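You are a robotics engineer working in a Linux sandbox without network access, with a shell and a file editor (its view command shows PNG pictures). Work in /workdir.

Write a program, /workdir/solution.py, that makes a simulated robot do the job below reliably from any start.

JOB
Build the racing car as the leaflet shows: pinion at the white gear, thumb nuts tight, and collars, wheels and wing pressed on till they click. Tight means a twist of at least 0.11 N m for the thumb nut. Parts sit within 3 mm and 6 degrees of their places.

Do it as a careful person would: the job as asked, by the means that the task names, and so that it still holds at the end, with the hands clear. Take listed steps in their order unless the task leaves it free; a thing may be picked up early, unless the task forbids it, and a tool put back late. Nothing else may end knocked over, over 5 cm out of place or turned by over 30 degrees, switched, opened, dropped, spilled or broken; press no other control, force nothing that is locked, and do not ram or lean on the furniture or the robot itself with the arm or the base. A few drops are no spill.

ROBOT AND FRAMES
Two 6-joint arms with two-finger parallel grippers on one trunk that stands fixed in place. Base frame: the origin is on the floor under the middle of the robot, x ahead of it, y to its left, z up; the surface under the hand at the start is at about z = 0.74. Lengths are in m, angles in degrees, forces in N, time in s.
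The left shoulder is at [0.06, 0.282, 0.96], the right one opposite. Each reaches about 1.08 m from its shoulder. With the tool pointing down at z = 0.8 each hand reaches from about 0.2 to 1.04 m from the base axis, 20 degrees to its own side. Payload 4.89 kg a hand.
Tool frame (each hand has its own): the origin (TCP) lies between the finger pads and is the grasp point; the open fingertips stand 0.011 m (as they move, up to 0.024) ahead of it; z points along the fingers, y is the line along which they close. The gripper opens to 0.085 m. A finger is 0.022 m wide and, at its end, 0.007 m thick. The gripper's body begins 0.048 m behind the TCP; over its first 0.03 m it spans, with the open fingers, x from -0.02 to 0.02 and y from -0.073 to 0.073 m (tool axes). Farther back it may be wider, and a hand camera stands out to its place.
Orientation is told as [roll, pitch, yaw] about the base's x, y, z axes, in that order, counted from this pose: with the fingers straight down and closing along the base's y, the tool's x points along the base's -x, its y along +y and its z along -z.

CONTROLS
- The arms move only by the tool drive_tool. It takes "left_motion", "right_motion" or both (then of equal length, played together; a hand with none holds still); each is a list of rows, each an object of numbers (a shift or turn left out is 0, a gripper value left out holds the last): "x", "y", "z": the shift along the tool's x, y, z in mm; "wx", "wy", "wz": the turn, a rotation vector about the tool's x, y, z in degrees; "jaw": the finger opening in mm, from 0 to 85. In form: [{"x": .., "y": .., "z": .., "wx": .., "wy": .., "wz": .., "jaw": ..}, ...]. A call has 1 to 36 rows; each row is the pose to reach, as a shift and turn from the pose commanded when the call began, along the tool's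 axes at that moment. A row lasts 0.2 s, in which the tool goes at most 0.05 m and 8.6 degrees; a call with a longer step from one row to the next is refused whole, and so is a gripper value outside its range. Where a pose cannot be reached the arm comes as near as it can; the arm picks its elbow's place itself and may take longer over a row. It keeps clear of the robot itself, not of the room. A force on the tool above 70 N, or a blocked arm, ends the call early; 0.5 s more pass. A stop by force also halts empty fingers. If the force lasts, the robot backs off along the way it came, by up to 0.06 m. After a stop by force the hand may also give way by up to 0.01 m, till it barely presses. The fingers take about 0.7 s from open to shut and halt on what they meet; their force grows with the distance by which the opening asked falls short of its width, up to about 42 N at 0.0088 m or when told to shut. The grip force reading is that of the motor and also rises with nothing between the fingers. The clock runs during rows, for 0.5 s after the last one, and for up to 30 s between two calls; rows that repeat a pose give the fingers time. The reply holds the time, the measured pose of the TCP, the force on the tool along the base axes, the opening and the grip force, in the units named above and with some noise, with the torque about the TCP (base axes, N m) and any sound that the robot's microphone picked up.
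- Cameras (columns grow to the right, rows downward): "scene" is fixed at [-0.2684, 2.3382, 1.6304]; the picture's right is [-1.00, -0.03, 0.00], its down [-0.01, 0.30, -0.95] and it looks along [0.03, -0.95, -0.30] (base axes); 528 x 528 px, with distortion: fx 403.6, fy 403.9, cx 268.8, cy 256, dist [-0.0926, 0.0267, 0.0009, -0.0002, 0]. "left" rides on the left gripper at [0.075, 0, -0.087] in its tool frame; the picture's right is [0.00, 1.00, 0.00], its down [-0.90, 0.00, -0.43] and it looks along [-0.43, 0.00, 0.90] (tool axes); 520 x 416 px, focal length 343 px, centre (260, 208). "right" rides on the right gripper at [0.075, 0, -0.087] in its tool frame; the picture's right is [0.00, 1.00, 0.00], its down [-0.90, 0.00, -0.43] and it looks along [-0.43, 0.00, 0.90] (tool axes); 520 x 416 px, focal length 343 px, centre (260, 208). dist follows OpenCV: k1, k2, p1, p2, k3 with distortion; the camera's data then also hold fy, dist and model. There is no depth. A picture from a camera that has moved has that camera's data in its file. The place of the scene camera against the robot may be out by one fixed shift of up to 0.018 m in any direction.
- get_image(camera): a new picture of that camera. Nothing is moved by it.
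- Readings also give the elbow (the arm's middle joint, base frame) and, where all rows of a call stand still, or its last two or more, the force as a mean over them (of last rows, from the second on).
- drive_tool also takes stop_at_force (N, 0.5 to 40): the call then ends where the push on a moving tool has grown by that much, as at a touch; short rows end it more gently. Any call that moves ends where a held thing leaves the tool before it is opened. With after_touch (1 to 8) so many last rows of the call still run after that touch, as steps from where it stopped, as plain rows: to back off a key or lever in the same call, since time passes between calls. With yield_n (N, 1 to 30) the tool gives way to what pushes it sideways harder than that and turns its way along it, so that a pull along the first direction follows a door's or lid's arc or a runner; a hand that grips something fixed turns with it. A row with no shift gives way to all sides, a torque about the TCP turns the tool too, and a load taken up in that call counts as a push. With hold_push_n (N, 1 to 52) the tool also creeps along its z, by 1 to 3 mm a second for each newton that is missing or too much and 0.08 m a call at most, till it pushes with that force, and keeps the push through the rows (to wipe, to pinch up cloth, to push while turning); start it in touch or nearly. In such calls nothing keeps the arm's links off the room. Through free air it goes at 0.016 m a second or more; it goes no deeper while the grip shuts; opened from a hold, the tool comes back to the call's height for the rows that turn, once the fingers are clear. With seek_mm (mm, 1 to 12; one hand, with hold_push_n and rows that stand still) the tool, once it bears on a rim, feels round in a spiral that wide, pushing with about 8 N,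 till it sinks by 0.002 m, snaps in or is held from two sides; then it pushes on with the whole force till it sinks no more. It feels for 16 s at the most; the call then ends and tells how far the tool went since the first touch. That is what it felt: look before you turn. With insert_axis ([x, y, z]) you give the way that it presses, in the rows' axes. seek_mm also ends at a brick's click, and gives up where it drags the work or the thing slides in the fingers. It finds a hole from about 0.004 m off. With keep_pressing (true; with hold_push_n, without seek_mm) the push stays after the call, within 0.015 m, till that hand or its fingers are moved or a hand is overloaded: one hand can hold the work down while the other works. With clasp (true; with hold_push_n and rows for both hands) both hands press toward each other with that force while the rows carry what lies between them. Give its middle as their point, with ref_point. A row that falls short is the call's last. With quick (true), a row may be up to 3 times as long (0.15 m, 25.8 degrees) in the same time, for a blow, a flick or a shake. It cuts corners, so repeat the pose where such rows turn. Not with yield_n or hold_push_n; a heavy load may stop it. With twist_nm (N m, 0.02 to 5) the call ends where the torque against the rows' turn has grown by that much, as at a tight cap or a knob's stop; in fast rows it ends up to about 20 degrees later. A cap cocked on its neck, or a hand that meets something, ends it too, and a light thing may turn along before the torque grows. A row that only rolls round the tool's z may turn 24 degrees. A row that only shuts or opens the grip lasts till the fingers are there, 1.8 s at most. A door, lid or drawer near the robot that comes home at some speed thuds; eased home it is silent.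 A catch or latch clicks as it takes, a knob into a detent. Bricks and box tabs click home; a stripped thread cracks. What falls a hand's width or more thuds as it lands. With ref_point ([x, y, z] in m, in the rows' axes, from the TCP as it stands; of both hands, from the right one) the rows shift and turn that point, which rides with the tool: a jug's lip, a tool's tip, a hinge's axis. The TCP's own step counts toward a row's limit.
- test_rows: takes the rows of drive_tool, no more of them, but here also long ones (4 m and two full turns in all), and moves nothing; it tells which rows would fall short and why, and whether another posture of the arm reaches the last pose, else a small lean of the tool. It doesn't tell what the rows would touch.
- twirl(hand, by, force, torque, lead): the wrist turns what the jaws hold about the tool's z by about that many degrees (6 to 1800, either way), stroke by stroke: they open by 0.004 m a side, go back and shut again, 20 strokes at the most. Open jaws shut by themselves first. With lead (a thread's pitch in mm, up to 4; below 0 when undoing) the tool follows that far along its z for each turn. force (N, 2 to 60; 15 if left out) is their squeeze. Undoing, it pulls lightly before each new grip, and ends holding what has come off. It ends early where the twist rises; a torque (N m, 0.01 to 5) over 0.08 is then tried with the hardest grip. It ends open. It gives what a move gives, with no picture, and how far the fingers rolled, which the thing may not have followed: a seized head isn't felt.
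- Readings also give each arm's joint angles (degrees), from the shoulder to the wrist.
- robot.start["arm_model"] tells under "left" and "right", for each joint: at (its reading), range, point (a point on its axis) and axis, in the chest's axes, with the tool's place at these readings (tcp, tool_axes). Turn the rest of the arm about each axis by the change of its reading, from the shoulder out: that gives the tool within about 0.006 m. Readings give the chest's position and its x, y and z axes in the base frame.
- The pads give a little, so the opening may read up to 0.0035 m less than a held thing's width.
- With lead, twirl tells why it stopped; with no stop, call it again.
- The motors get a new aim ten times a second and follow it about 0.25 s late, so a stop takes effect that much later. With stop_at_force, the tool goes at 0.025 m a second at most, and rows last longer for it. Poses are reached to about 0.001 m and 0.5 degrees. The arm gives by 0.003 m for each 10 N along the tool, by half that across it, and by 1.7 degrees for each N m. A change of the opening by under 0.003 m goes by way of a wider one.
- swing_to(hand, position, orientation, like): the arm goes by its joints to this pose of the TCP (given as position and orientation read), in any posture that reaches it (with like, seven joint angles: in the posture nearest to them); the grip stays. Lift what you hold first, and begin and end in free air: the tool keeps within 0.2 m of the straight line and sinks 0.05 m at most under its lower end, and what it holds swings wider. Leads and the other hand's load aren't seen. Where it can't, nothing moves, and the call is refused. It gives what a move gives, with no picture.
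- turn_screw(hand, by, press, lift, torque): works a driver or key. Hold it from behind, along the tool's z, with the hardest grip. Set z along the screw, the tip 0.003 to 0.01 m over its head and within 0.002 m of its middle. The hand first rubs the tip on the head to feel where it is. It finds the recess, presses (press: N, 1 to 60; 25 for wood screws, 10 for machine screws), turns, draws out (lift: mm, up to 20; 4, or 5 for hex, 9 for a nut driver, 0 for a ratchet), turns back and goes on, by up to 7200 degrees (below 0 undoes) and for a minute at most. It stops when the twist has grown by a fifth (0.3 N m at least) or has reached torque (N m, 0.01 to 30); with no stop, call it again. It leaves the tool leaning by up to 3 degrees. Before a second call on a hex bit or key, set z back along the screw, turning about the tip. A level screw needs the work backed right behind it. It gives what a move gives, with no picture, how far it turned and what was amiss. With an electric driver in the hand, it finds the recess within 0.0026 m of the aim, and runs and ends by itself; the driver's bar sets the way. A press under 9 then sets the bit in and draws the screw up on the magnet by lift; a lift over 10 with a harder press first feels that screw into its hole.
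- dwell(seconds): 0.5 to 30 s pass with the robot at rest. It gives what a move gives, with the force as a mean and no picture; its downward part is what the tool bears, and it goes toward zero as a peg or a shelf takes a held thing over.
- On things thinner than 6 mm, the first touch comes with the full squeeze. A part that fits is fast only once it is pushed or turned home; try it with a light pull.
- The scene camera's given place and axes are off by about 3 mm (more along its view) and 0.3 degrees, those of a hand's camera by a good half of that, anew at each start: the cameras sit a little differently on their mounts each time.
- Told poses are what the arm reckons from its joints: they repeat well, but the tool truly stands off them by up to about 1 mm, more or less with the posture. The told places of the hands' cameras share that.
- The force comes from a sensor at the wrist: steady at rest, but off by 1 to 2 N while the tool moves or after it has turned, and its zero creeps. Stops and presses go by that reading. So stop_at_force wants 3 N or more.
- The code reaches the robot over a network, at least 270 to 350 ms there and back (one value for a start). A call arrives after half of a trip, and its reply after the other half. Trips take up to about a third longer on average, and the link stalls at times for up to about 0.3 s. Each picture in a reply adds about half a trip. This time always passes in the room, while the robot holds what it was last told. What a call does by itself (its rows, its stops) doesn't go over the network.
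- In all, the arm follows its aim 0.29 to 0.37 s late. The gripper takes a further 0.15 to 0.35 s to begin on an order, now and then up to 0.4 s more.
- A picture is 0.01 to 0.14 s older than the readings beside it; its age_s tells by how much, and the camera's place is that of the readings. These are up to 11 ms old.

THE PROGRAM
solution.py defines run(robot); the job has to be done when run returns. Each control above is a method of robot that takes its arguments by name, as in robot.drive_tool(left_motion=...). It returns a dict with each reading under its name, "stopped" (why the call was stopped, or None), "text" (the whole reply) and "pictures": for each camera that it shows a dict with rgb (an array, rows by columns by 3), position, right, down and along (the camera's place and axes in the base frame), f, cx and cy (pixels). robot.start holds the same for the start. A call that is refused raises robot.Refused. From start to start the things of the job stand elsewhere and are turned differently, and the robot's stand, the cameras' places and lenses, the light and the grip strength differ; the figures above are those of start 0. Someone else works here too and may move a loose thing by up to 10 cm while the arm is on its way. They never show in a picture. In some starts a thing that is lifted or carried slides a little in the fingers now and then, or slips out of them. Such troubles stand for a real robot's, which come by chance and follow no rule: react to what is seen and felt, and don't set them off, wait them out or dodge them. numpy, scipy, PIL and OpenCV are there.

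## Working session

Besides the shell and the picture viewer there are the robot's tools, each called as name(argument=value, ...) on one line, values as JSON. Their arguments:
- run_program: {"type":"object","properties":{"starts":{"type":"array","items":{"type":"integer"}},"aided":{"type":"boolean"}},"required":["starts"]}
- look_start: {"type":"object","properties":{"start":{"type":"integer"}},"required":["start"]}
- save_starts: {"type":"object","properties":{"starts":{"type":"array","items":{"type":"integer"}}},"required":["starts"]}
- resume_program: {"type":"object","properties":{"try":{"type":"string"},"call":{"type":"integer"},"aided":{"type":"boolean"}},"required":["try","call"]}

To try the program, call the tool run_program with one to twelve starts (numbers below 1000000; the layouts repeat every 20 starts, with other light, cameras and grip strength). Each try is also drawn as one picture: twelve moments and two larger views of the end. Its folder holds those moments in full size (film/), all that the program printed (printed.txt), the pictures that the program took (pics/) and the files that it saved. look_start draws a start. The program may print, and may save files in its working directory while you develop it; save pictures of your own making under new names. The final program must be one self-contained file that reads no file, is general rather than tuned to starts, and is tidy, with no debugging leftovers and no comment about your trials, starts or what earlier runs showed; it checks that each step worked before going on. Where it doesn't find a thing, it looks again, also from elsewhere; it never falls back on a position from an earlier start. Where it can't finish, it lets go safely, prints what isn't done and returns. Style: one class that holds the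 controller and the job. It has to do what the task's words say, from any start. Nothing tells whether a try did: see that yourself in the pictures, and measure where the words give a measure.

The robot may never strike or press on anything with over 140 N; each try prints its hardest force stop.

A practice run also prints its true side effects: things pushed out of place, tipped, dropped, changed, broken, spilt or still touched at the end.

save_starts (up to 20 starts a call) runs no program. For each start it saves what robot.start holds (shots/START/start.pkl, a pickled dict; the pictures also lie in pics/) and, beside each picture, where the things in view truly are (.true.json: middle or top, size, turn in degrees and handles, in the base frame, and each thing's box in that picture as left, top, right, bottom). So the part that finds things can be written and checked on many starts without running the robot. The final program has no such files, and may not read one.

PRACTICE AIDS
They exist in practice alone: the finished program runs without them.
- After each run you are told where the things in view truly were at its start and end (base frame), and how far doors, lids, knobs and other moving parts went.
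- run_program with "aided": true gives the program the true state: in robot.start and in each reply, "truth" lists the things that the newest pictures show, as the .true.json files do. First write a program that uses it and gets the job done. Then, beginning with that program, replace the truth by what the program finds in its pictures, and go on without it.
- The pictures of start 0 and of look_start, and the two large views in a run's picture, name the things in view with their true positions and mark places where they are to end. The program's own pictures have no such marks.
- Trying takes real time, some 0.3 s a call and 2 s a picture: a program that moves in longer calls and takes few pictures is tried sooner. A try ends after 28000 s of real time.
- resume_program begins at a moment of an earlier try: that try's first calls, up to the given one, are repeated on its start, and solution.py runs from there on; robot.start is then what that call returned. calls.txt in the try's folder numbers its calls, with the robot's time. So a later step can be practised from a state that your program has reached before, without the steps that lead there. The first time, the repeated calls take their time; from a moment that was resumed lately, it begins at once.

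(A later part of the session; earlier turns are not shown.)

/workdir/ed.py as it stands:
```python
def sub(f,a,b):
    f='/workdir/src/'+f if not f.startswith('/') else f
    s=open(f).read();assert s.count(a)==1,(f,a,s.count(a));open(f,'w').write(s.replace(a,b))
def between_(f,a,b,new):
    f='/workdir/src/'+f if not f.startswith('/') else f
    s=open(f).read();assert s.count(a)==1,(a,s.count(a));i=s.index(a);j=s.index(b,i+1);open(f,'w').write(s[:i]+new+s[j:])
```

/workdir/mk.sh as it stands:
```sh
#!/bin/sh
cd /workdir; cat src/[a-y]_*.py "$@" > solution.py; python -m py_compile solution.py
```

View /workdir/v/a.png

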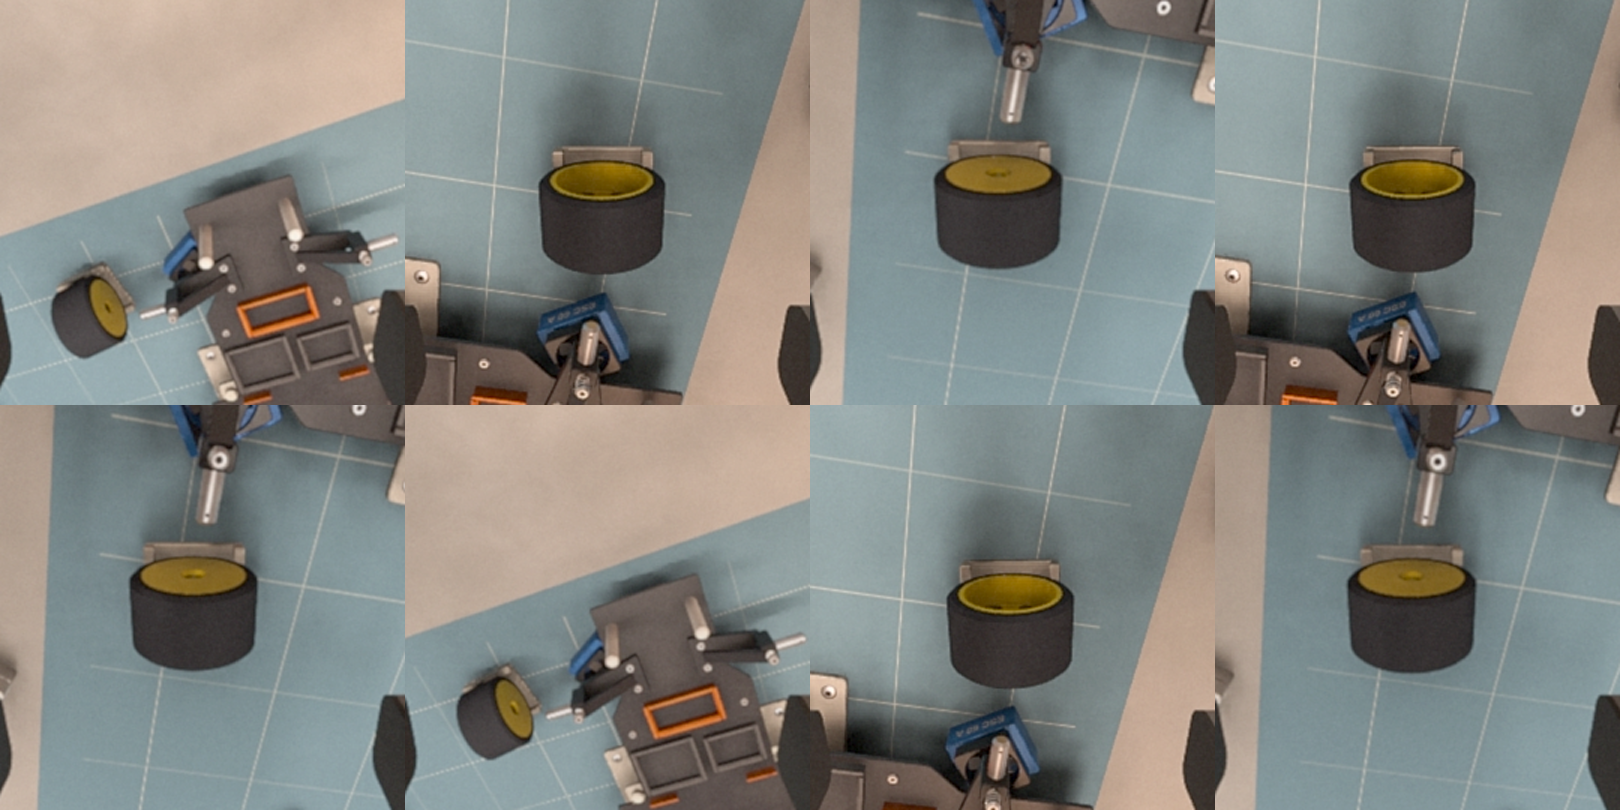

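```bash
cd /workdir && wc -l src/*.py dev_base.py dv.py ed.py mk.sh && cat src/e_job.py
```

```text
  202 src/a_geo.py
  129 src/b_models.py
  346 src/c_vision.py
  296 src/d_plan.py
  408 src/e_job.py
   85 dev_base.py
   56 dv.py
    6 ed.py
    2 mk.sh
 1530 total
# ---------------------------------------------------------------- the job

STATIONS = [(720, 300, 1080, -15), (640, 280, 1060, 0), (440, 330, 1060, 0), (480, 90, 1060, 0)]
NUDGES = [(0, 0), (0, 0), (1, 0), (-1, 0), (0, 0.9), (0, -0.9), (2, 0), (-2, 0),
          (1.2, 1), (-1.2, -1), (1.2, -1), (-1.2, 1), (3, 0), (-3, 0)]
ATTEMPTS = 12


class CarBuilder:
    """Drives the two arms through the leaflet's steps."""

    def __init__(self, robot):
        self.robot = robot
        self.state = robot.start
        self.cameras = {}
        self.overview = []
        self.car = None
        self.fixtures = []
        self.chocks = []
        self.parts = []
        self.grip = None
        self.clicked = False

    # ---- readings and moves

    def tool(self, hand):
        pose = shift(*np.multiply(self.state[hand + "_position"], 1000))
        pose[:3, :3] = Rotation.from_euler("xyz", self.state[hand + "_orientation"], degrees=True).as_matrix()
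        return pose @ DOWN

    def jaw(self, hand):
        return self.state[hand + "_gripper_width"] * 1000

    def holding(self):
        return bool(self.grip) and abs(self.jaw(self.grip.hand) - self.grip.width) < 4

    def things(self, without=None):
        """All that is known to stand on the bench, as (shape, pose) pairs; the chassis comes first."""
        return self.fixtures + [(part.kind.shape, part.pose) for part in self.parts
                                if part.known and part is not without]

    def call(self, control, **arguments):
        self.state = getattr(self.robot, control)(**arguments)
        heard = str(self.state.get("heard"))
        if "snap" in heard or "pop" in heard:
            self.clicked = heard.rfind("snap") > heard.rfind("pop")

    def drive(self, hand, poses, jaw=None, **options):
        """Moves the tool through the poses; tells whether it got there without a stop."""
        for start in range(0, len(poses), 36):
            moves = inverse(self.tool(hand)) @ np.array(poses[start:start + 36])
            rows = [dict(zip(("x", "y", "z", "wx", "wy", "wz"), map(float, (*move[:3, 3], *rotation_vector(move)))),
                         **({} if jaw is None else {"jaw": float(jaw)})) for move in moves]
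            self.call("drive_tool", **{hand + "_motion": rows}, **options)
            if self.state["stopped"]:
                return False
        return True

    def line(self, hand, goal, step=5, jaw=None, force=10):
        """A straight move that ends at a touch."""
        return self.drive(hand, between(self.tool(hand), goal, step, 5) + [goal], jaw, stop_at_force=force)

    def settle(self, hand, goal):
        """A straight move, repeated till the tool is right at the goal."""
        for _ in range(3):
            if not self.line(hand, goal, force=8):
                return False
            if gap(self.tool(hand), goal)[0] < 0.4:
                break
        return True

    def set_jaw(self, hand, jaw):
        self.drive(hand, [self.tool(hand)] * 2, jaw)

    def travel(self, hand, goal):
        """Goes to the goal over everything on the bench; an empty hand opens on its way."""
        if self.holding() and self.grip.hand == hand:
            loads, step, jaw = loads_of(self.grip), 24, None
        else:
            loads, step, jaw = [(gripper_shape(OPEN), np.eye(4))], 42, OPEN
        return self.drive(hand, plan_route(hand, self.tool(hand), goal, loads, self.things(), step), jaw)

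    def park(self, hand):
        goal = shift(380, 470 * SIDES[hand], 1040) @ DOWN
        if gap(self.tool(hand), goal)[0] > 20:
            self.travel(hand, goal)

    def standoff(self, hand, tool):
        """The pose behind a grip from which the open hand sees the part."""
        for back in (65, 85, 110, 140):
            pose = within_reach(hand, tool @ shift(z=-back))
            if finger_room(pose, (OPEN, OPEN), self.things()) > 3:
                break
        return pose

    def withdraw(self, hand, jaw):
        """Opens the fingers so far and draws them back."""
        self.grip = None
        self.set_jaw(hand, jaw)
        tool = self.tool(hand)
        for force in (10, 20):
            if self.line(hand, tool @ shift(z=-25), force=force):
                break
        self.drive(hand, between(self.tool(hand), self.standoff(hand, tool), 15, 5))

    # ---- looking

    def photo(self, hand):
        return self.robot.get_image(camera=hand)["pictures"][hand]

    def look(self, hand):
        mount, white = self.cameras[hand]
        return make_view(self.photo(hand), self.tool(hand), mount, self.jaw(hand), white)

    def look_from(self, hand, tool):
        self.park(HANDS[hand == "left"])
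        self.travel(hand, tool)
        return self.look(hand)

    def look_around(self, place, reach, count, views=()):
        """The views given, and so many more of a place, each from a new side."""
        views = list(views)
        for _ in range(count):
            stance = plan_look(place, reach, self.things(), [view.pose[:3, 3] for view in views])
            if stance:
                views.append(self.look_from(*stance))
        return views

    def survey(self, offset=0):
        """Pictures the whole bench with both hands; the first time, it also calibrates their cameras."""
        self.overview = []
        for hand in HANDS:
            shots = [] if hand in self.cameras else [(self.robot.start["pictures"][hand], self.tool(hand))]
            for x, y, z, pitch in STATIONS:
                self.travel(hand, shift(x, (y + offset) * SIDES[hand], z) @ turn(y=pitch) @ DOWN)
                shots.append((self.photo(hand), self.tool(hand)))
            if hand not in self.cameras:
                pictures = [picture for picture, _ in shots]
                self.cameras[hand] = find_mount(pictures[1:]), bench_white(pictures)
            mount, white = self.cameras[hand]
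            self.overview += [make_view(picture, tool, mount, OPEN, white) for picture, tool in shots]
            self.park(hand)

    def take_stock(self):
        """Finds the chassis, and as many of the parts as the first pictures show."""
        for offset in (0, -70, 70):
            self.survey(offset)
            score, car = find_car(self.overview)
            if score > 0.2:
                break
        else:
            return False
        self.car, self.fixtures = car, [(shape, car) for shape in (CHASSIS, STAND, LEAFLETS)]
        self.parts = [SimpleNamespace(kind=step.kind, pose=None, known=False, step=None) for step in STEPS]
        for _, rivals in itertools.groupby(KINDS.values(), lambda kind: kind.keys):
            found = [(score, pose, kind) for kind in rivals
                     for score, pose in find_parts(self.overview, kind, kind.rests[:1], self.things(), self.near_car)]
            for _, pose, kind in sorted(found, key=first, reverse=True):
                missing = [part for part in self.parts if part.kind is kind and not part.known]
                if missing and not any(overlap(kind.shape, pose, *thing) for thing in self.things()):
                    missing[0].pose, missing[0].known = pose, True
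        self.chocks = [(CHOCK, part.pose) for part in self.parts if part.known and part.kind.is_wheel]
        return True

    def near_car(self, place):
        return abs(apply(inverse(self.car), place)[0]) < 450

    def search(self, part):
        """Looks for a part where it was last, then all over the bench, and then under the car's sides."""
        last, views = part.pose, []

        def wanted(place):
            return self.near_car(place) or (last is not None and np.linalg.norm(place - last[:3, 3]) < 160)

        for stage in ("near", "near", "bench", "car", "bench"):
            if stage == "near" and last is not None:
                views = self.look_around(np.r_[last[:2, 3], TABLE_Z + 15], 270, 2, views)
            elif stage == "car":
                for side in (-1, 1):
                    views = self.look_around(apply(self.car, np.array([60 * side, -40, -20])), 300, 2, views)
            elif stage == "bench":
                for hand in HANDS:
                    self.park(hand)
                self.survey(-70 if len(views) < 5 else 70)
                views += self.overview
            found = find_parts(views, part.kind, part.kind.rests, self.things(), wanted)
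            if found:
                part.pose, part.known = max(found, key=first)[1], True
                return True
        return False

    def refine(self, part, view):
        """Takes a loose part's pose from a close view; tells whether the part is still there."""
        kind, place = part.kind, part.pose[:3, 3]
        rests = [(shift(*-place[:2]) @ part.pose, 360)]
        score, pose = max(poses_near([view], view, kind.shape, rests, place, self.things(part)), key=first)
        part.known = score > kind.least
        if part.known:
            part.pose = facing_right(view, kind.shape, pose) if kind.is_wheel else pose
        return part.known

    def sits(self, step, part, views):
        """Whether the views show the part at its seat."""
        shape, others = part.kind.shape, self.things(part)
        car = fit(views, CHASSIS, self.car, (1.5, 1.5, 0.7, 0.1, 0.1, 0.3), self.things()[3:])
        pose = fit(views, shape, car @ step.seat, (2, 2, 1, 3, 3, 3), others, reach=5)
        off, angle = gap(pose, car @ step.seat)
        return verdict(views, shape, pose, others) > 0.7 * part.kind.least and off < 2.5 and angle < 4

    # ---- handling

    def spare_poses(self, part, rest):
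        """Poses on a free spot of the mat in which to put a part down."""
        place = part.pose[:3, 3]
        for spot in free_spots(self.overview, (place + self.car[:3, 3]) / 2, part.kind.shape.radius + 15, self.things()):
            if np.linalg.norm(spot - place) > 90:
                return [shift(*spot[:2]) @ turn(z=yaw) @ rest for yaw in range(0, 360, 45)]
        return []

    def plan(self, step, part, present):
        """A grip that takes the part to the step's seat, or else to a spot where it lies better."""
        kind, grip = part.kind, None
        others = self.things(part) + [chock for chock in self.chocks if gap(chock[1], part.pose)[0] > 15]
        if step:
            steepest = 2 if step.fastening == "screw" else STEEPEST
            grip = plan_grip(kind, part.pose, [self.car @ step.seat], others, steepest, present=present)
        for rest, _ in kind.rests[kind.is_wheel:]:
            if not grip and rest[2, 2] > min(part.pose[2, 2] + 0.5, 0.9):
                goals = self.spare_poses(part, rest)
                grip = goals and plan_grip(kind, part.pose, goals, others, relay=True, present=present)
        return grip

    def aim(self, step, part):
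        """Brings a hand over the part and looks till the grip suits what is seen; gives that grip, or None."""
        present, eyes = None, []
        for _ in range(4):
            grip = self.plan(step, part, present)
            if grip and present and present[0] == grip.hand and gap(present[1], grip.tool)[1] < 25:
                return grip
            if grip:
                present = grip.hand, self.standoff(grip.hand, grip.tool)
            else:
                present = None if eyes else plan_look(part.pose[:3, 3], 200, self.things(), eyes)
            if not present:
                break
            view = self.look_from(*present)
            eyes.append(view.pose[:3, 3])
            if not self.refine(part, view):
                break
        return None

    def make_room(self, part):
        """Moves the nearest loose part away from one that can't be got at."""
        near = [(gap(other.pose, part.pose)[0], other) for other in self.parts
                if other.known and not other.step and other is not part]
        length, neighbour = min(near, key=first, default=(np.inf, None))
        if length > 110:
            part.known = False
            return
        grip = self.aim(None, neighbour)
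        if grip and self.pick(neighbour, grip):
            self.set_down(neighbour)

    def pick(self, part, grip):
        """Takes the part and draws it out from under whatever overhangs it."""
        hand = grip.hand
        self.set_jaw(hand, grip.opening)
        self.drive(hand, glide(hand, [self.tool(hand), self.standoff(hand, grip.tool), grip.tool @ shift(z=-45)], 15))
        if self.settle(hand, grip.tool):
            error = inverse(self.tool(hand)) @ grip.tool
            grip.in_hand = shift(error[0, 3], 0, error[2, 3]) @ turn(y=rotation_vector(error)[1]) @ grip.in_hand
            self.grip = grip
            self.set_jaw(hand, 0)
        if not self.holding():
            self.withdraw(hand, grip.opening)
            return False
        part.known = False
        if not self.drive(hand, grip.way_out, stop_at_force=14):
            self.let_go(part)
            return False
        return True

    def let_go(self, part):
        """Notes where the part is left, or where it was when it slipped, and draws the hand back."""
        grip = self.grip
        part.pose, part.known = self.tool(grip.hand) @ grip.in_hand, self.holding()
        self.withdraw(grip.hand, grip.width + 5)

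    def set_down(self, part):
        """Puts the held part on a free spot."""
        grip, hand = self.grip, self.grip.hand
        if self.holding():
            goals = [grip.goal] if grip.relay else self.spare_poses(part, part.kind.rests[part.kind.is_wheel][0])
            goal = min(goals or [part.pose], key=lambda pose: effort(hand, pose @ inverse(grip.in_hand)))
            tool = goal @ inverse(grip.in_hand)
            if self.travel(hand, shift(z=25) @ tool) and self.line(hand, shift(z=5) @ tool, force=8):
                self.line(hand, shift(z=-3) @ tool, 1, force=4)
        self.let_go(part)
        if part.known:
            part.pose = goal

    def push_home(self, step, seated):
        """Feeds the held part along its way, towards this tool pose; tells whether it went on."""
        hand, way = self.grip.hand, self.car[:3, :3] @ step.way

        def at(short):
            return shift(*(-short * way)) @ seated

        def shortfall():
            return (seated - self.tool(hand))[:3, 3] @ way

        self.clicked = False
        depths = [step.entry + 2.5]
        while depths[-1] > (0.3 if step.fastening == "click" else -2):
            depths.append(depths[-1] - (2 if 5 < depths[-1] < step.entry - 7 else 0.8))
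        if not self.settle(hand, at(depths[0])):
            return False
        self.drive(hand, [at(short) for short in depths], stop_at_force=4)
        if not self.holding() or (shortfall() > max(step.entry - 2.7, 2.2) and not self.clicked):
            return False
        if step.fastening == "click":
            for short in (-0.8, -1.6, -2.4, -3.4):
                if self.holding() and not self.clicked:
                    self.line(hand, at(short), 0.8, force=12)
            return self.clicked
        if not step.fastening and shortfall() > 2.2:
            self.line(hand, at(-2), 1, force=10)
        return self.holding() and (step.fastening == "screw" or shortfall() < 2.2)

    def tighten(self, seated):
        """Runs the thumb nut down its stud; tells whether it came tight on the brace."""
        hand = self.grip.hand
        for by in (240, 1800, 900):
            self.call("twirl", hand=hand, by=by, torque=TIGHT_NM, lead=1.0)
            tool = self.tool(hand)
            if "torque asked" in str(self.state["stopped"]):
                return tool[2, 3] - seated[2, 3] < 3.5
            stud = (seated @ self.grip.in_hand)[:2, 3]
            self.settle(hand, shift(*(stud - tool[:2, 3])) @ tool)
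        return False

    def mount(self, step, part):
        """Carries the held part to the car, fits it there and lets go; tells whether it went on."""
        grip, hand, car = self.grip, self.grip.hand, self.car
        way = car[:3, :3] @ step.way
        back = shift(*(-(step.entry + 8) * way))
        if not self.travel(hand, back @ car @ step.seat @ inverse(grip.in_hand)):
            return False
        for ahead, aside in NUDGES:
            tool = self.tool(hand)
            if not (ahead or aside):
                view = self.look(hand)
                grip.in_hand = find_in_hand(view, grip.shape, tool, grip.in_hand)
                hiding = [(grip.shape, tool @ grip.in_hand)] + self.things()[3:]
                car = fit([view], CHASSIS, self.car, (1.5, 1.5, 0.5, 0.1, 0.1, 0.3), hiding, reach=4)
            nudge = shift(*(ahead * np.cross(way, tool[:3, 1]) + aside * tool[:3, 1]))
            seated = nudge @ car @ step.seat @ inverse(grip.in_hand)
            if self.push_home(step, seated):
                fastened = step.fastening != "screw" or self.tighten(seated)
                self.withdraw(hand, max(self.jaw(hand), grip.width + 5))
                part.pose, part.known = self.car @ step.seat, fastened
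                return fastened
            if not (self.holding() and self.line(hand, back @ seated, force=20)):
                break
        return False

    def inspect(self, step, part, views):
        """Whether the part sits right, by these views or else by some more from close by."""
        part.known = (self.sits(step, part, views)
                      or self.sits(step, part, self.look_around(part.pose[:3, 3], 200, 2)))
        part.step = step if part.known else None
        return part.known

    def complete(self, step):
        """Does one step of the leaflet, starting it again after whatever goes wrong."""
        seat = self.car @ step.seat
        for _ in range(ATTEMPTS):
            part = min((part for part in self.parts if part.kind is step.kind and not part.step),
                       key=lambda part: gap(part.pose, seat)[0] if part.known else 0)
            if not (part.known or self.search(part)):
                return False
            grip = self.aim(step, part)
            if part.known and not grip:
                self.make_room(part)
            if not (grip and self.pick(part, grip)):
                continue
            if not grip.relay and self.mount(step, part):
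                if self.inspect(step, part, [self.look(grip.hand)]):
                    return True
            elif self.grip:
                self.set_down(part)
        return False

    def build(self):
        if not self.take_stock():
            print("Not done: the chassis was not found.")
            return
        for step in STEPS:
            if not self.complete(step):
                break
        for hand in HANDS:
            self.park(hand)
        missing = [part.kind.name for part in self.parts if not part.step]
        print("Not fitted: " + ", ".join(missing) if missing else "The car is built.")


def run(robot):
    CarBuilder(robot).build()
```

```bash
cd /workdir && cat src/a_geo.py src/b_models.py
```

```text
"""Builds the 1:12 racing car of the leaflet with two arms and their hand cameras.

Lengths are in mm and angles in degrees.  A pose is a 4 x 4 matrix.  The car's frame has
its origin on top of the chassis plate, x towards the white gear, y to the rear, z up.
"""
import functools
import heapq
import itertools
from types import SimpleNamespace

import cv2
import numpy as np
from scipy.spatial import ConvexHull
from scipy.spatial.transform import Rotation

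HANDS = ("left", "right")
EX, EY, EZ = np.eye(3)


# ---------------------------------------------------------------- poses

def shift(x=0.0, y=0.0, z=0.0):
    pose = np.eye(4)
    pose[:3, 3] = x, y, z
    return pose


def turn(x=0.0, y=0.0, z=0.0):
    """The turn by the rotation vector (x, y, z)."""
    pose = np.eye(4)
    pose[:3, :3] = cv2.Rodrigues(np.radians([x, y, z]))[0]
    return pose


def inverse(pose):
    out = np.eye(4)
    out[:3, :3] = pose[:3, :3].T
    out[:3, 3] = -pose[:3, 3] @ pose[:3, :3]
    return out


def apply(pose, points):
    return points @ pose[:3, :3].T + pose[:3, 3]


def rotation_vector(pose):
    return Rotation.from_matrix(pose[:3, :3]).as_rotvec(degrees=True)


def gap(a, b):
    """Distance and angle between two poses."""
    cosine = (np.sum(a[:3, :3] * b[:3, :3]) - 1) / 2
    return np.linalg.norm(a[:3, 3] - b[:3, 3]), np.degrees(np.arccos(np.clip(cosine, -1, 1)))


def between(a, b, step, swing):
    """Evenly spaced poses after a, up to and including b."""
    length, angle = gap(a, b)
    count = int(np.ceil(max(length / step, angle / swing, 1)))
    move = inverse(a) @ b
    vector = rotation_vector(move)
    return [a @ shift(*(move[:3, 3] * k / count)) @ turn(*(vector * k / count))
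            for k in range(1, count + 1)]


def heading(vector):
    return np.degrees(np.arctan2(vector[1], vector[0]))


# ---------------------------------------------------------------- solid models

def box(xs, ys, zs, colour):
    return np.array(list(itertools.product(xs, ys, zs)), float), colour


def prism(outline, axis, ends, colour):
    """A convex outline in the two other axes, drawn out along one axis."""
    return np.vstack([np.insert(np.array(outline, float), axis, end, 1) for end in ends]), colour


def lathe(centre, axis, profile, colour):
    """A convex body of revolution; the profile lists (place along the axis, radius)."""
    sides = 32 if max(radius for _, radius in profile) > 5 else 16
    angles = np.arange(sides) * 2 * np.pi / sides
    circle = np.c_[np.cos(angles), np.sin(angles)] * (1 + 1.6 / sides ** 2)
    return np.vstack([np.insert(centre + radius * circle, axis, at, 1)
                      for at, radius in profile]), colour


def rod(centre, radius, axis, ends, colour):
    return lathe(centre, axis, [(end, radius) for end in ends], colour)


def rounded(half_x, half_y, radius):
    return [((half_x - radius + radius * np.cos(a)) * sx, (half_y - radius + radius * np.sin(a)) * sy)
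            for a in np.linspace(0, np.pi / 2, 5) for sx in (-1, 1) for sy in (-1, 1)]


def mirrored(*solids, axis=0):
    flip = 1 - 2 * np.eye(3)[axis]
    return [(points * side, colour) for points, colour in solids for side in (1, flip)]


def make_shape(*solids, spacing=2.0):
    """A union of coloured convex solids, with samples of its edges and of its skin."""
    hulls = [ConvexHull(points) for points, _ in solids]
    planes = [np.unique(hull.equations.round(5), axis=0) for hull in hulls]
    shape = SimpleNamespace(solids=[points for points, _ in solids],
                            colours=np.array([colour for _, colour in solids]),
                            planes=np.vstack(planes).astype(np.float32),
                            first_plane=np.cumsum([0] + [len(p) for p in planes[:-1]]))
    shape.corners = np.vstack(shape.solids)
    shape.radius = np.linalg.norm(shape.corners, axis=1).max()
    sample_edges(shape, hulls, spacing)
    sample_skin(shape, hulls, spacing * 1.5)
    shape.points = np.vstack([shape.skin, shape.edge[shape.edge_sharp], shape.corners])
    return shape


def sample_edges(shape, hulls, spacing):
    rows = []
    for index, hull in enumerate(hulls):
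        for face, corner in itertools.product(range(len(hull.simplices)), range(3)):
            other = hull.neighbors[face, corner]
            normals = hull.equations[[face, other], :3]
            if other < face or normals[0] @ normals[1] > 0.9999:
                continue
            a, b = hull.points[np.delete(hull.simplices[face], corner)]
            length = np.linalg.norm(b - a)
            count = max(1, int(length / spacing))
            rows += [[*(a + (b - a) * (k + 0.5) / count), *((b - a) / length), *normals.ravel(), index]
                     for k in range(count)]
    rows = np.array(rows)
    alike = shape.colours[rows[:, 12].astype(int), None] == shape.colours
    across = 0.2 * (rows[:, 6:9] - rows[:, 9:12])
    flush = np.minimum(depths(shape, rows[:, :3] + across), depths(shape, rows[:, :3] - across)) < -0.02
    rows = rows[~(flush & alike).any(1)]
    shape.edge, shape.edge_along, shape.side_a, shape.side_b = np.split(rows[:, :12], 4, axis=1)
    shape.edge_sharp = np.sum(shape.side_a * shape.side_b, 1) < 0.6


def sample_skin(shape, hulls, spacing):
    faces = np.vstack([hull.points[hull.simplices] for hull in hulls])
    normals = np.vstack([hull.equations[:, :3] for hull in hulls])
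    owner = np.repeat(np.arange(len(hulls)), [len(hull.simplices) for hull in hulls])
    sides = faces[:, 1:] - faces[:, :1]
    area = np.cumsum(np.linalg.norm(np.cross(sides[:, 0], sides[:, 1]), axis=1) / 2)
    chosen = np.searchsorted(area, np.arange(0.5, area[-1] / spacing ** 2) * spacing ** 2)
    mix = np.arange(len(chosen))[:, None] * [0.7549, 0.5698] % 1
    mix = np.where(mix.sum(1, keepdims=True) > 1, 1 - mix, mix)
    points = faces[chosen, 0] + np.einsum("nk,nkd->nd", mix, sides[chosen])
    outside = distance(shape, points + 0.03 * normals[chosen]) > 0
    shape.skin, shape.skin_normal = points[outside], normals[chosen][outside]
    shape.skin_colour = shape.colours[owner[chosen][outside]]


def depths(shape, points):
    """For each point and solid, how far the point lies outside the solid's faces."""
    heights = points.astype(np.float32) @ shape.planes[:, :3].T + shape.planes[:, 3]
    return np.maximum.reduceat(heights, shape.first_plane, axis=1)


def distance(shape, points):
    return depths(shape, points).min(1)


def lowest(shape, pose):
    return apply(pose, shape.corners)[:, 2].min()


def hides(shape, points, eye, grow=-0.04):
    """Which points the shape, grown by so much, hides from the eye."""
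    normals, offsets = shape.planes[:, :3], shape.planes[:, 3] - np.float32(grow)
    near = points.astype(np.float32) @ normals.T + offsets
    slope = near - (normals @ eye.astype(np.float32) + offsets)
    cut = near / np.where(np.abs(slope) < 1e-6, np.float32(1e-6), slope)
    enter = np.maximum.reduceat(np.where(slope > -1e-6, cut, 0), shape.first_plane, axis=1)
    leave = np.minimum.reduceat(np.where(slope > -1e-6, 1, cut), shape.first_plane, axis=1)
    return (np.maximum(enter, 0) < np.minimum(leave, 1)).any(1)


def thinned(index, most):
    return index if len(index) <= most else index[np.linspace(0, len(index) - 1, most).astype(int)]


def edges_seen(shape, eye, most):
    """Indices of edge samples that show from the eye, and which of them are outline."""
    sight = eye - shape.edge
    front_a, front_b = (np.einsum("nd,nd->n", sight, side) > 0 for side in (shape.side_a, shape.side_b))
    outline = front_a != front_b
    index = thinned(np.flatnonzero(outline | (front_a & shape.edge_sharp)), most)
    index = index[~hides(shape, shape.edge[index], eye)]
    return index, outline[index]


def skin_seen(shape, eye, most):
    sight = eye - shape.skin
    facing = np.einsum("nd,nd->n", sight, shape.skin_normal) > 0.3 * np.linalg.norm(sight, axis=1)
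    index = thinned(np.flatnonzero(facing & (shape.skin_colour != ANY)), most)
    return index[~hides(shape, shape.skin[index], eye)]


# ---------------------------------------------------------------- the kit

(BLACK, GREY, WHITE, RED, ORANGE, BRASS, YELLOW, GREEN, CYAN, BLUE, PURPLE,
 BENCH, BLUE_MAT, GREEN_MAT, ANY) = range(15)

TABLE_Z = 740.0
PLATE_Z = 767.7


def rim(x, y, half_x, half_y, wall, height, colour):
    xs, ys = (x - half_x - wall, x + half_x + wall), (y - half_y - wall, y + half_y + wall)
    return [box((xs[0], xs[0] + wall), ys, (0, height), colour),
            box((xs[1] - wall, xs[1]), ys, (0, height), colour),
            box(xs, (ys[0], ys[0] + wall), (0, height), colour),
            box(xs, (ys[1] - wall, ys[1]), (0, height), colour)]


def both_sides(outline, middle=0.0):
    return [(middle + side * a, b) for a, b in outline for side in (-1, 1)]


CHASSIS = make_shape(
    prism(both_sides([(30, -79.7), (42, -65.8), (42, 120), (14, 136)]), 2, (-2.2, 0), GREY),
    box((-30, 30), (-136, -70), (-2.2, 0), GREY),
    box((-62, 62), (0, 52), (-2.2, 0), GREY),
    *rim(0, -60, 18.8, 8.8, 2.2, 6.3, ORANGE),
    *rim(-20.8, -24, 13.8, 10.8, 2.0, 3.5, GREY),
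    *rim(20.8, -24, 16.8, 14.8, 2.0, 3.5, GREY),
    *mirrored(
        box((47.3, 50.5), (14.3, 37.7), (0, 5.2), ORANGE),
        box((22, 40), (50.2, 52), (0, 5.2), ORANGE),
        box((22, 40), (0, 1.8), (0, 5.2), ORANGE),
        box((25.5, 28.5), (68, 86), (0, 10.6), ORANGE),
        prism(both_sides([(13.7, 0), (13.7, 12), (11.2, 21.9), (5, 25.4)], 105), 0, (40, 45), ORANGE),
        rod((55, 26), 2.4, 2, (0, 32.7), ANY),
        lathe((22, -122), 2, [(0, 3), (36.6, 3), (37.6, 2.2)], WHITE),
        prism([(14, -103), (14, -79), (53, -87), (53, -95)], 2, (0, 4), BLACK),
        prism([(20, 4), (26, 4), (49, 16), (49, 22), (20, 7)], 1, (-94.5, -87.5), BLACK),
        box((48, 55.5), (-95.8, -86.2), (3, 21.7), BLACK),
        rod((51.5, -91), 2.3, 2, (21.7, 29), ANY),
        rod((-91, 15), 2.6, 0, (55.5, 70.7), ANY),
        rod((105, 15), 2.6, 0, (45, 60), ANY)),
    *[prism([(80 + side * y, z) for y, z in [(7, 0), (7, 2), (20, 12.2), (20, 0)]], 0, (-21, 21), ORANGE)
      for side in (-1, 1)],
    box((-21, 21), (71, 89), (0, 2), ORANGE),
    rod((105, 15), 3, 0, (-40, 40), BLACK),
    rod((105, 15), 17.8, 0, (29.4, 35.6), WHITE),
    box((-6.7, 6.7), (121.7, 134.7), (0, 42), BLACK),
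    box((-4, 4), (124.2, 132.2), (42, 52.2), ANY),
    spacing=3.0)

STAND = make_shape(box((-62, 62), (-29, 81), (-28, -24), WHITE), box((-52, 52), (-11, 63), (-24, 6), WHITE),
              spacing=8.0)


LEAFLETS = make_shape(*[prism([(168, -28), (325, 244), (355, 244), (390, -28)], 0, ends, WHITE)
                        for ends in ((-236, 236), (490, 700))], spacing=12.0)


CHOCK = make_shape(box((-24, 24), (-16, 16), (-25, -19), WHITE), spacing=4.0)


def wheel_shape(half):
    return make_shape(lathe((0, 0), 0, [(-half, 20.4), (1.5 - half, 21.9), (half - 1.5, 21.9), (half, 20.4)], BLACK),
                 rod((0, 0), 17.6, 0, (-half - 0.1, half + 0.1), YELLOW))


SHAPES = dict(
    motor=make_shape(*mirrored(rod((0, 0), 17.6, 0, (17.5, 24), BLACK)),
                rod((0, 0), 17.6, 0, (-17.5, 17.5), PURPLE),
                rod((0, 0), 6.7, 0, (29.4, 35.4), BRASS)),
    controller=make_shape(prism(rounded(16, 14, 1.5), 2, (-10, 3), BLUE),
                     prism(rounded(12.5, 12.5, 2), 2, (3, 10.2), BLACK), spacing=1.5),
    receiver=make_shape(prism(rounded(12.9, 9.9, 1.5), 2, (-7.3, 7.3), GREEN),
                   *[box((x - 1.9, x + 1.9), (4.6, 8.4), (7, 7.4), BLACK) for x in (-7.5, -2.5, 2.5, 7.5)],
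                   spacing=1.5),
    servo=make_shape(box((-17.6, 17.6), (-7.6, 7.6), (-13, -5.6), BLACK),
                box((-17.6, 17.6), (-7.6, 7.6), (-5.6, 6), RED),
                box((-17.6, 17.6), (-7.6, 7.6), (6, 12.9), BLACK),
                prism(np.add(rounded(4, 9.1, 3.5), (8.8, -4.8)), 2, (15.3, 17.5), WHITE), spacing=1.5),
    battery=make_shape(prism(rounded(46.6, 23.6, 2.5), 2, (-9, 8.9), ANY),
                       prism(rounded(46.4, 23.4, 2.5), 2, (8, 9), WHITE)),
    brace=make_shape(prism(rounded(64, 8, 5.2), 2, (-2.5, 2.3), RED),
                prism(rounded(21.9, 6.9, 2.5), 2, (2.3, 8.5), RED),
                *mirrored(rod((55, 0), 3, 2, (-2.6, 2.4), ANY))),
    nut=make_shape(rod((0, 0), 8.15, 2, (-5, 5), BRASS), rod((0, 0), 2.6, 2, (-5.1, 5.1), ANY), spacing=1.0),
    bumper=make_shape(prism(rounded(48, 14, 8), 2, (-7.4, 7.4), GREY),
                 *mirrored(rod((22, 0), 3.5, 2, (-7.5, 7.5), BLACK))),
    collar=make_shape(rod((0, 0), 6.9, 2, (-4.4, 4.4), CYAN), rod((0, 0), 3.6, 2, (-4.5, 4.5), ANY), spacing=1.0),
    narrow=wheel_shape(12.9),
    wide=wheel_shape(18.9),
    wing=make_shape(*mirrored(prism([(-17.3, -13), (17.3, -13), (17.3, 13), (13, 13), (-17.3, 7.2)], 0, (55, 57), WHITE)),
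               prism([(-16, 3.5), (-16, 1.5), (3, 3), (3, 5)], 0, (-55, 55), RED),
               prism([(14.6, 10.9), (14.6, 8.9), (3, 3), (3, 5)], 0, (-55, 55), RED)),
)


# ---------------------------------------------------------------- the robot

OPEN = 85
CAMERA = shift(75, 0, -87) @ turn(y=-25.48) @ turn(z=90)


def tip_depth(jaw):
    """How far the fingertips stand ahead of the TCP at this opening."""
    return np.sqrt(57.2 ** 2 - (jaw / 2 - 6) ** 2) - 32.7


def finger_solids(inner, tip):
    pad = [(x, z + tip - 20) for x, z in rounded(10.9, 20, 4.6) if z > 0] + both_sides([(11.05, tip - 37.5)])
    back = np.add([(5, -6), (11.7, -6), (13.7, -11), (13.7, -36), (5, -36)], (inner, tip))
    return mirrored(prism(pad, 1, (inner, inner + 6.7), BLACK), prism(back, 0, (-6.65, 6.65), BLACK), axis=1)


@functools.lru_cache(maxsize=None)
def gripper_shape(jaw):
    inner, tip = jaw / 2, tip_depth(jaw)
    linkage = [(inner + 1, tip - 37), (inner + 14, tip - 37), (inner + 32, tip - 48), (62 + 0.13 * jaw, -78),
               (50, -100), (12, -100), (inner, tip - 52)]
    return make_shape(*finger_solids(inner, tip),
                      *mirrored(prism(linkage, 0, (-13.5, 13.5), BLACK), axis=1),
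                      box((-20, 20), (-inner - 14, inner + 14), (-80, tip - 50), BLACK),
                      prism(rounded(40, 44, 30), 2, (-300, -76), BLACK),
                      box((-56, 97), (-24, 24), (-122, -85), BLACK), spacing=8.0)


OPEN_FINGERS = make_shape(*finger_solids(42.86, 11.43), spacing=1.5)
```

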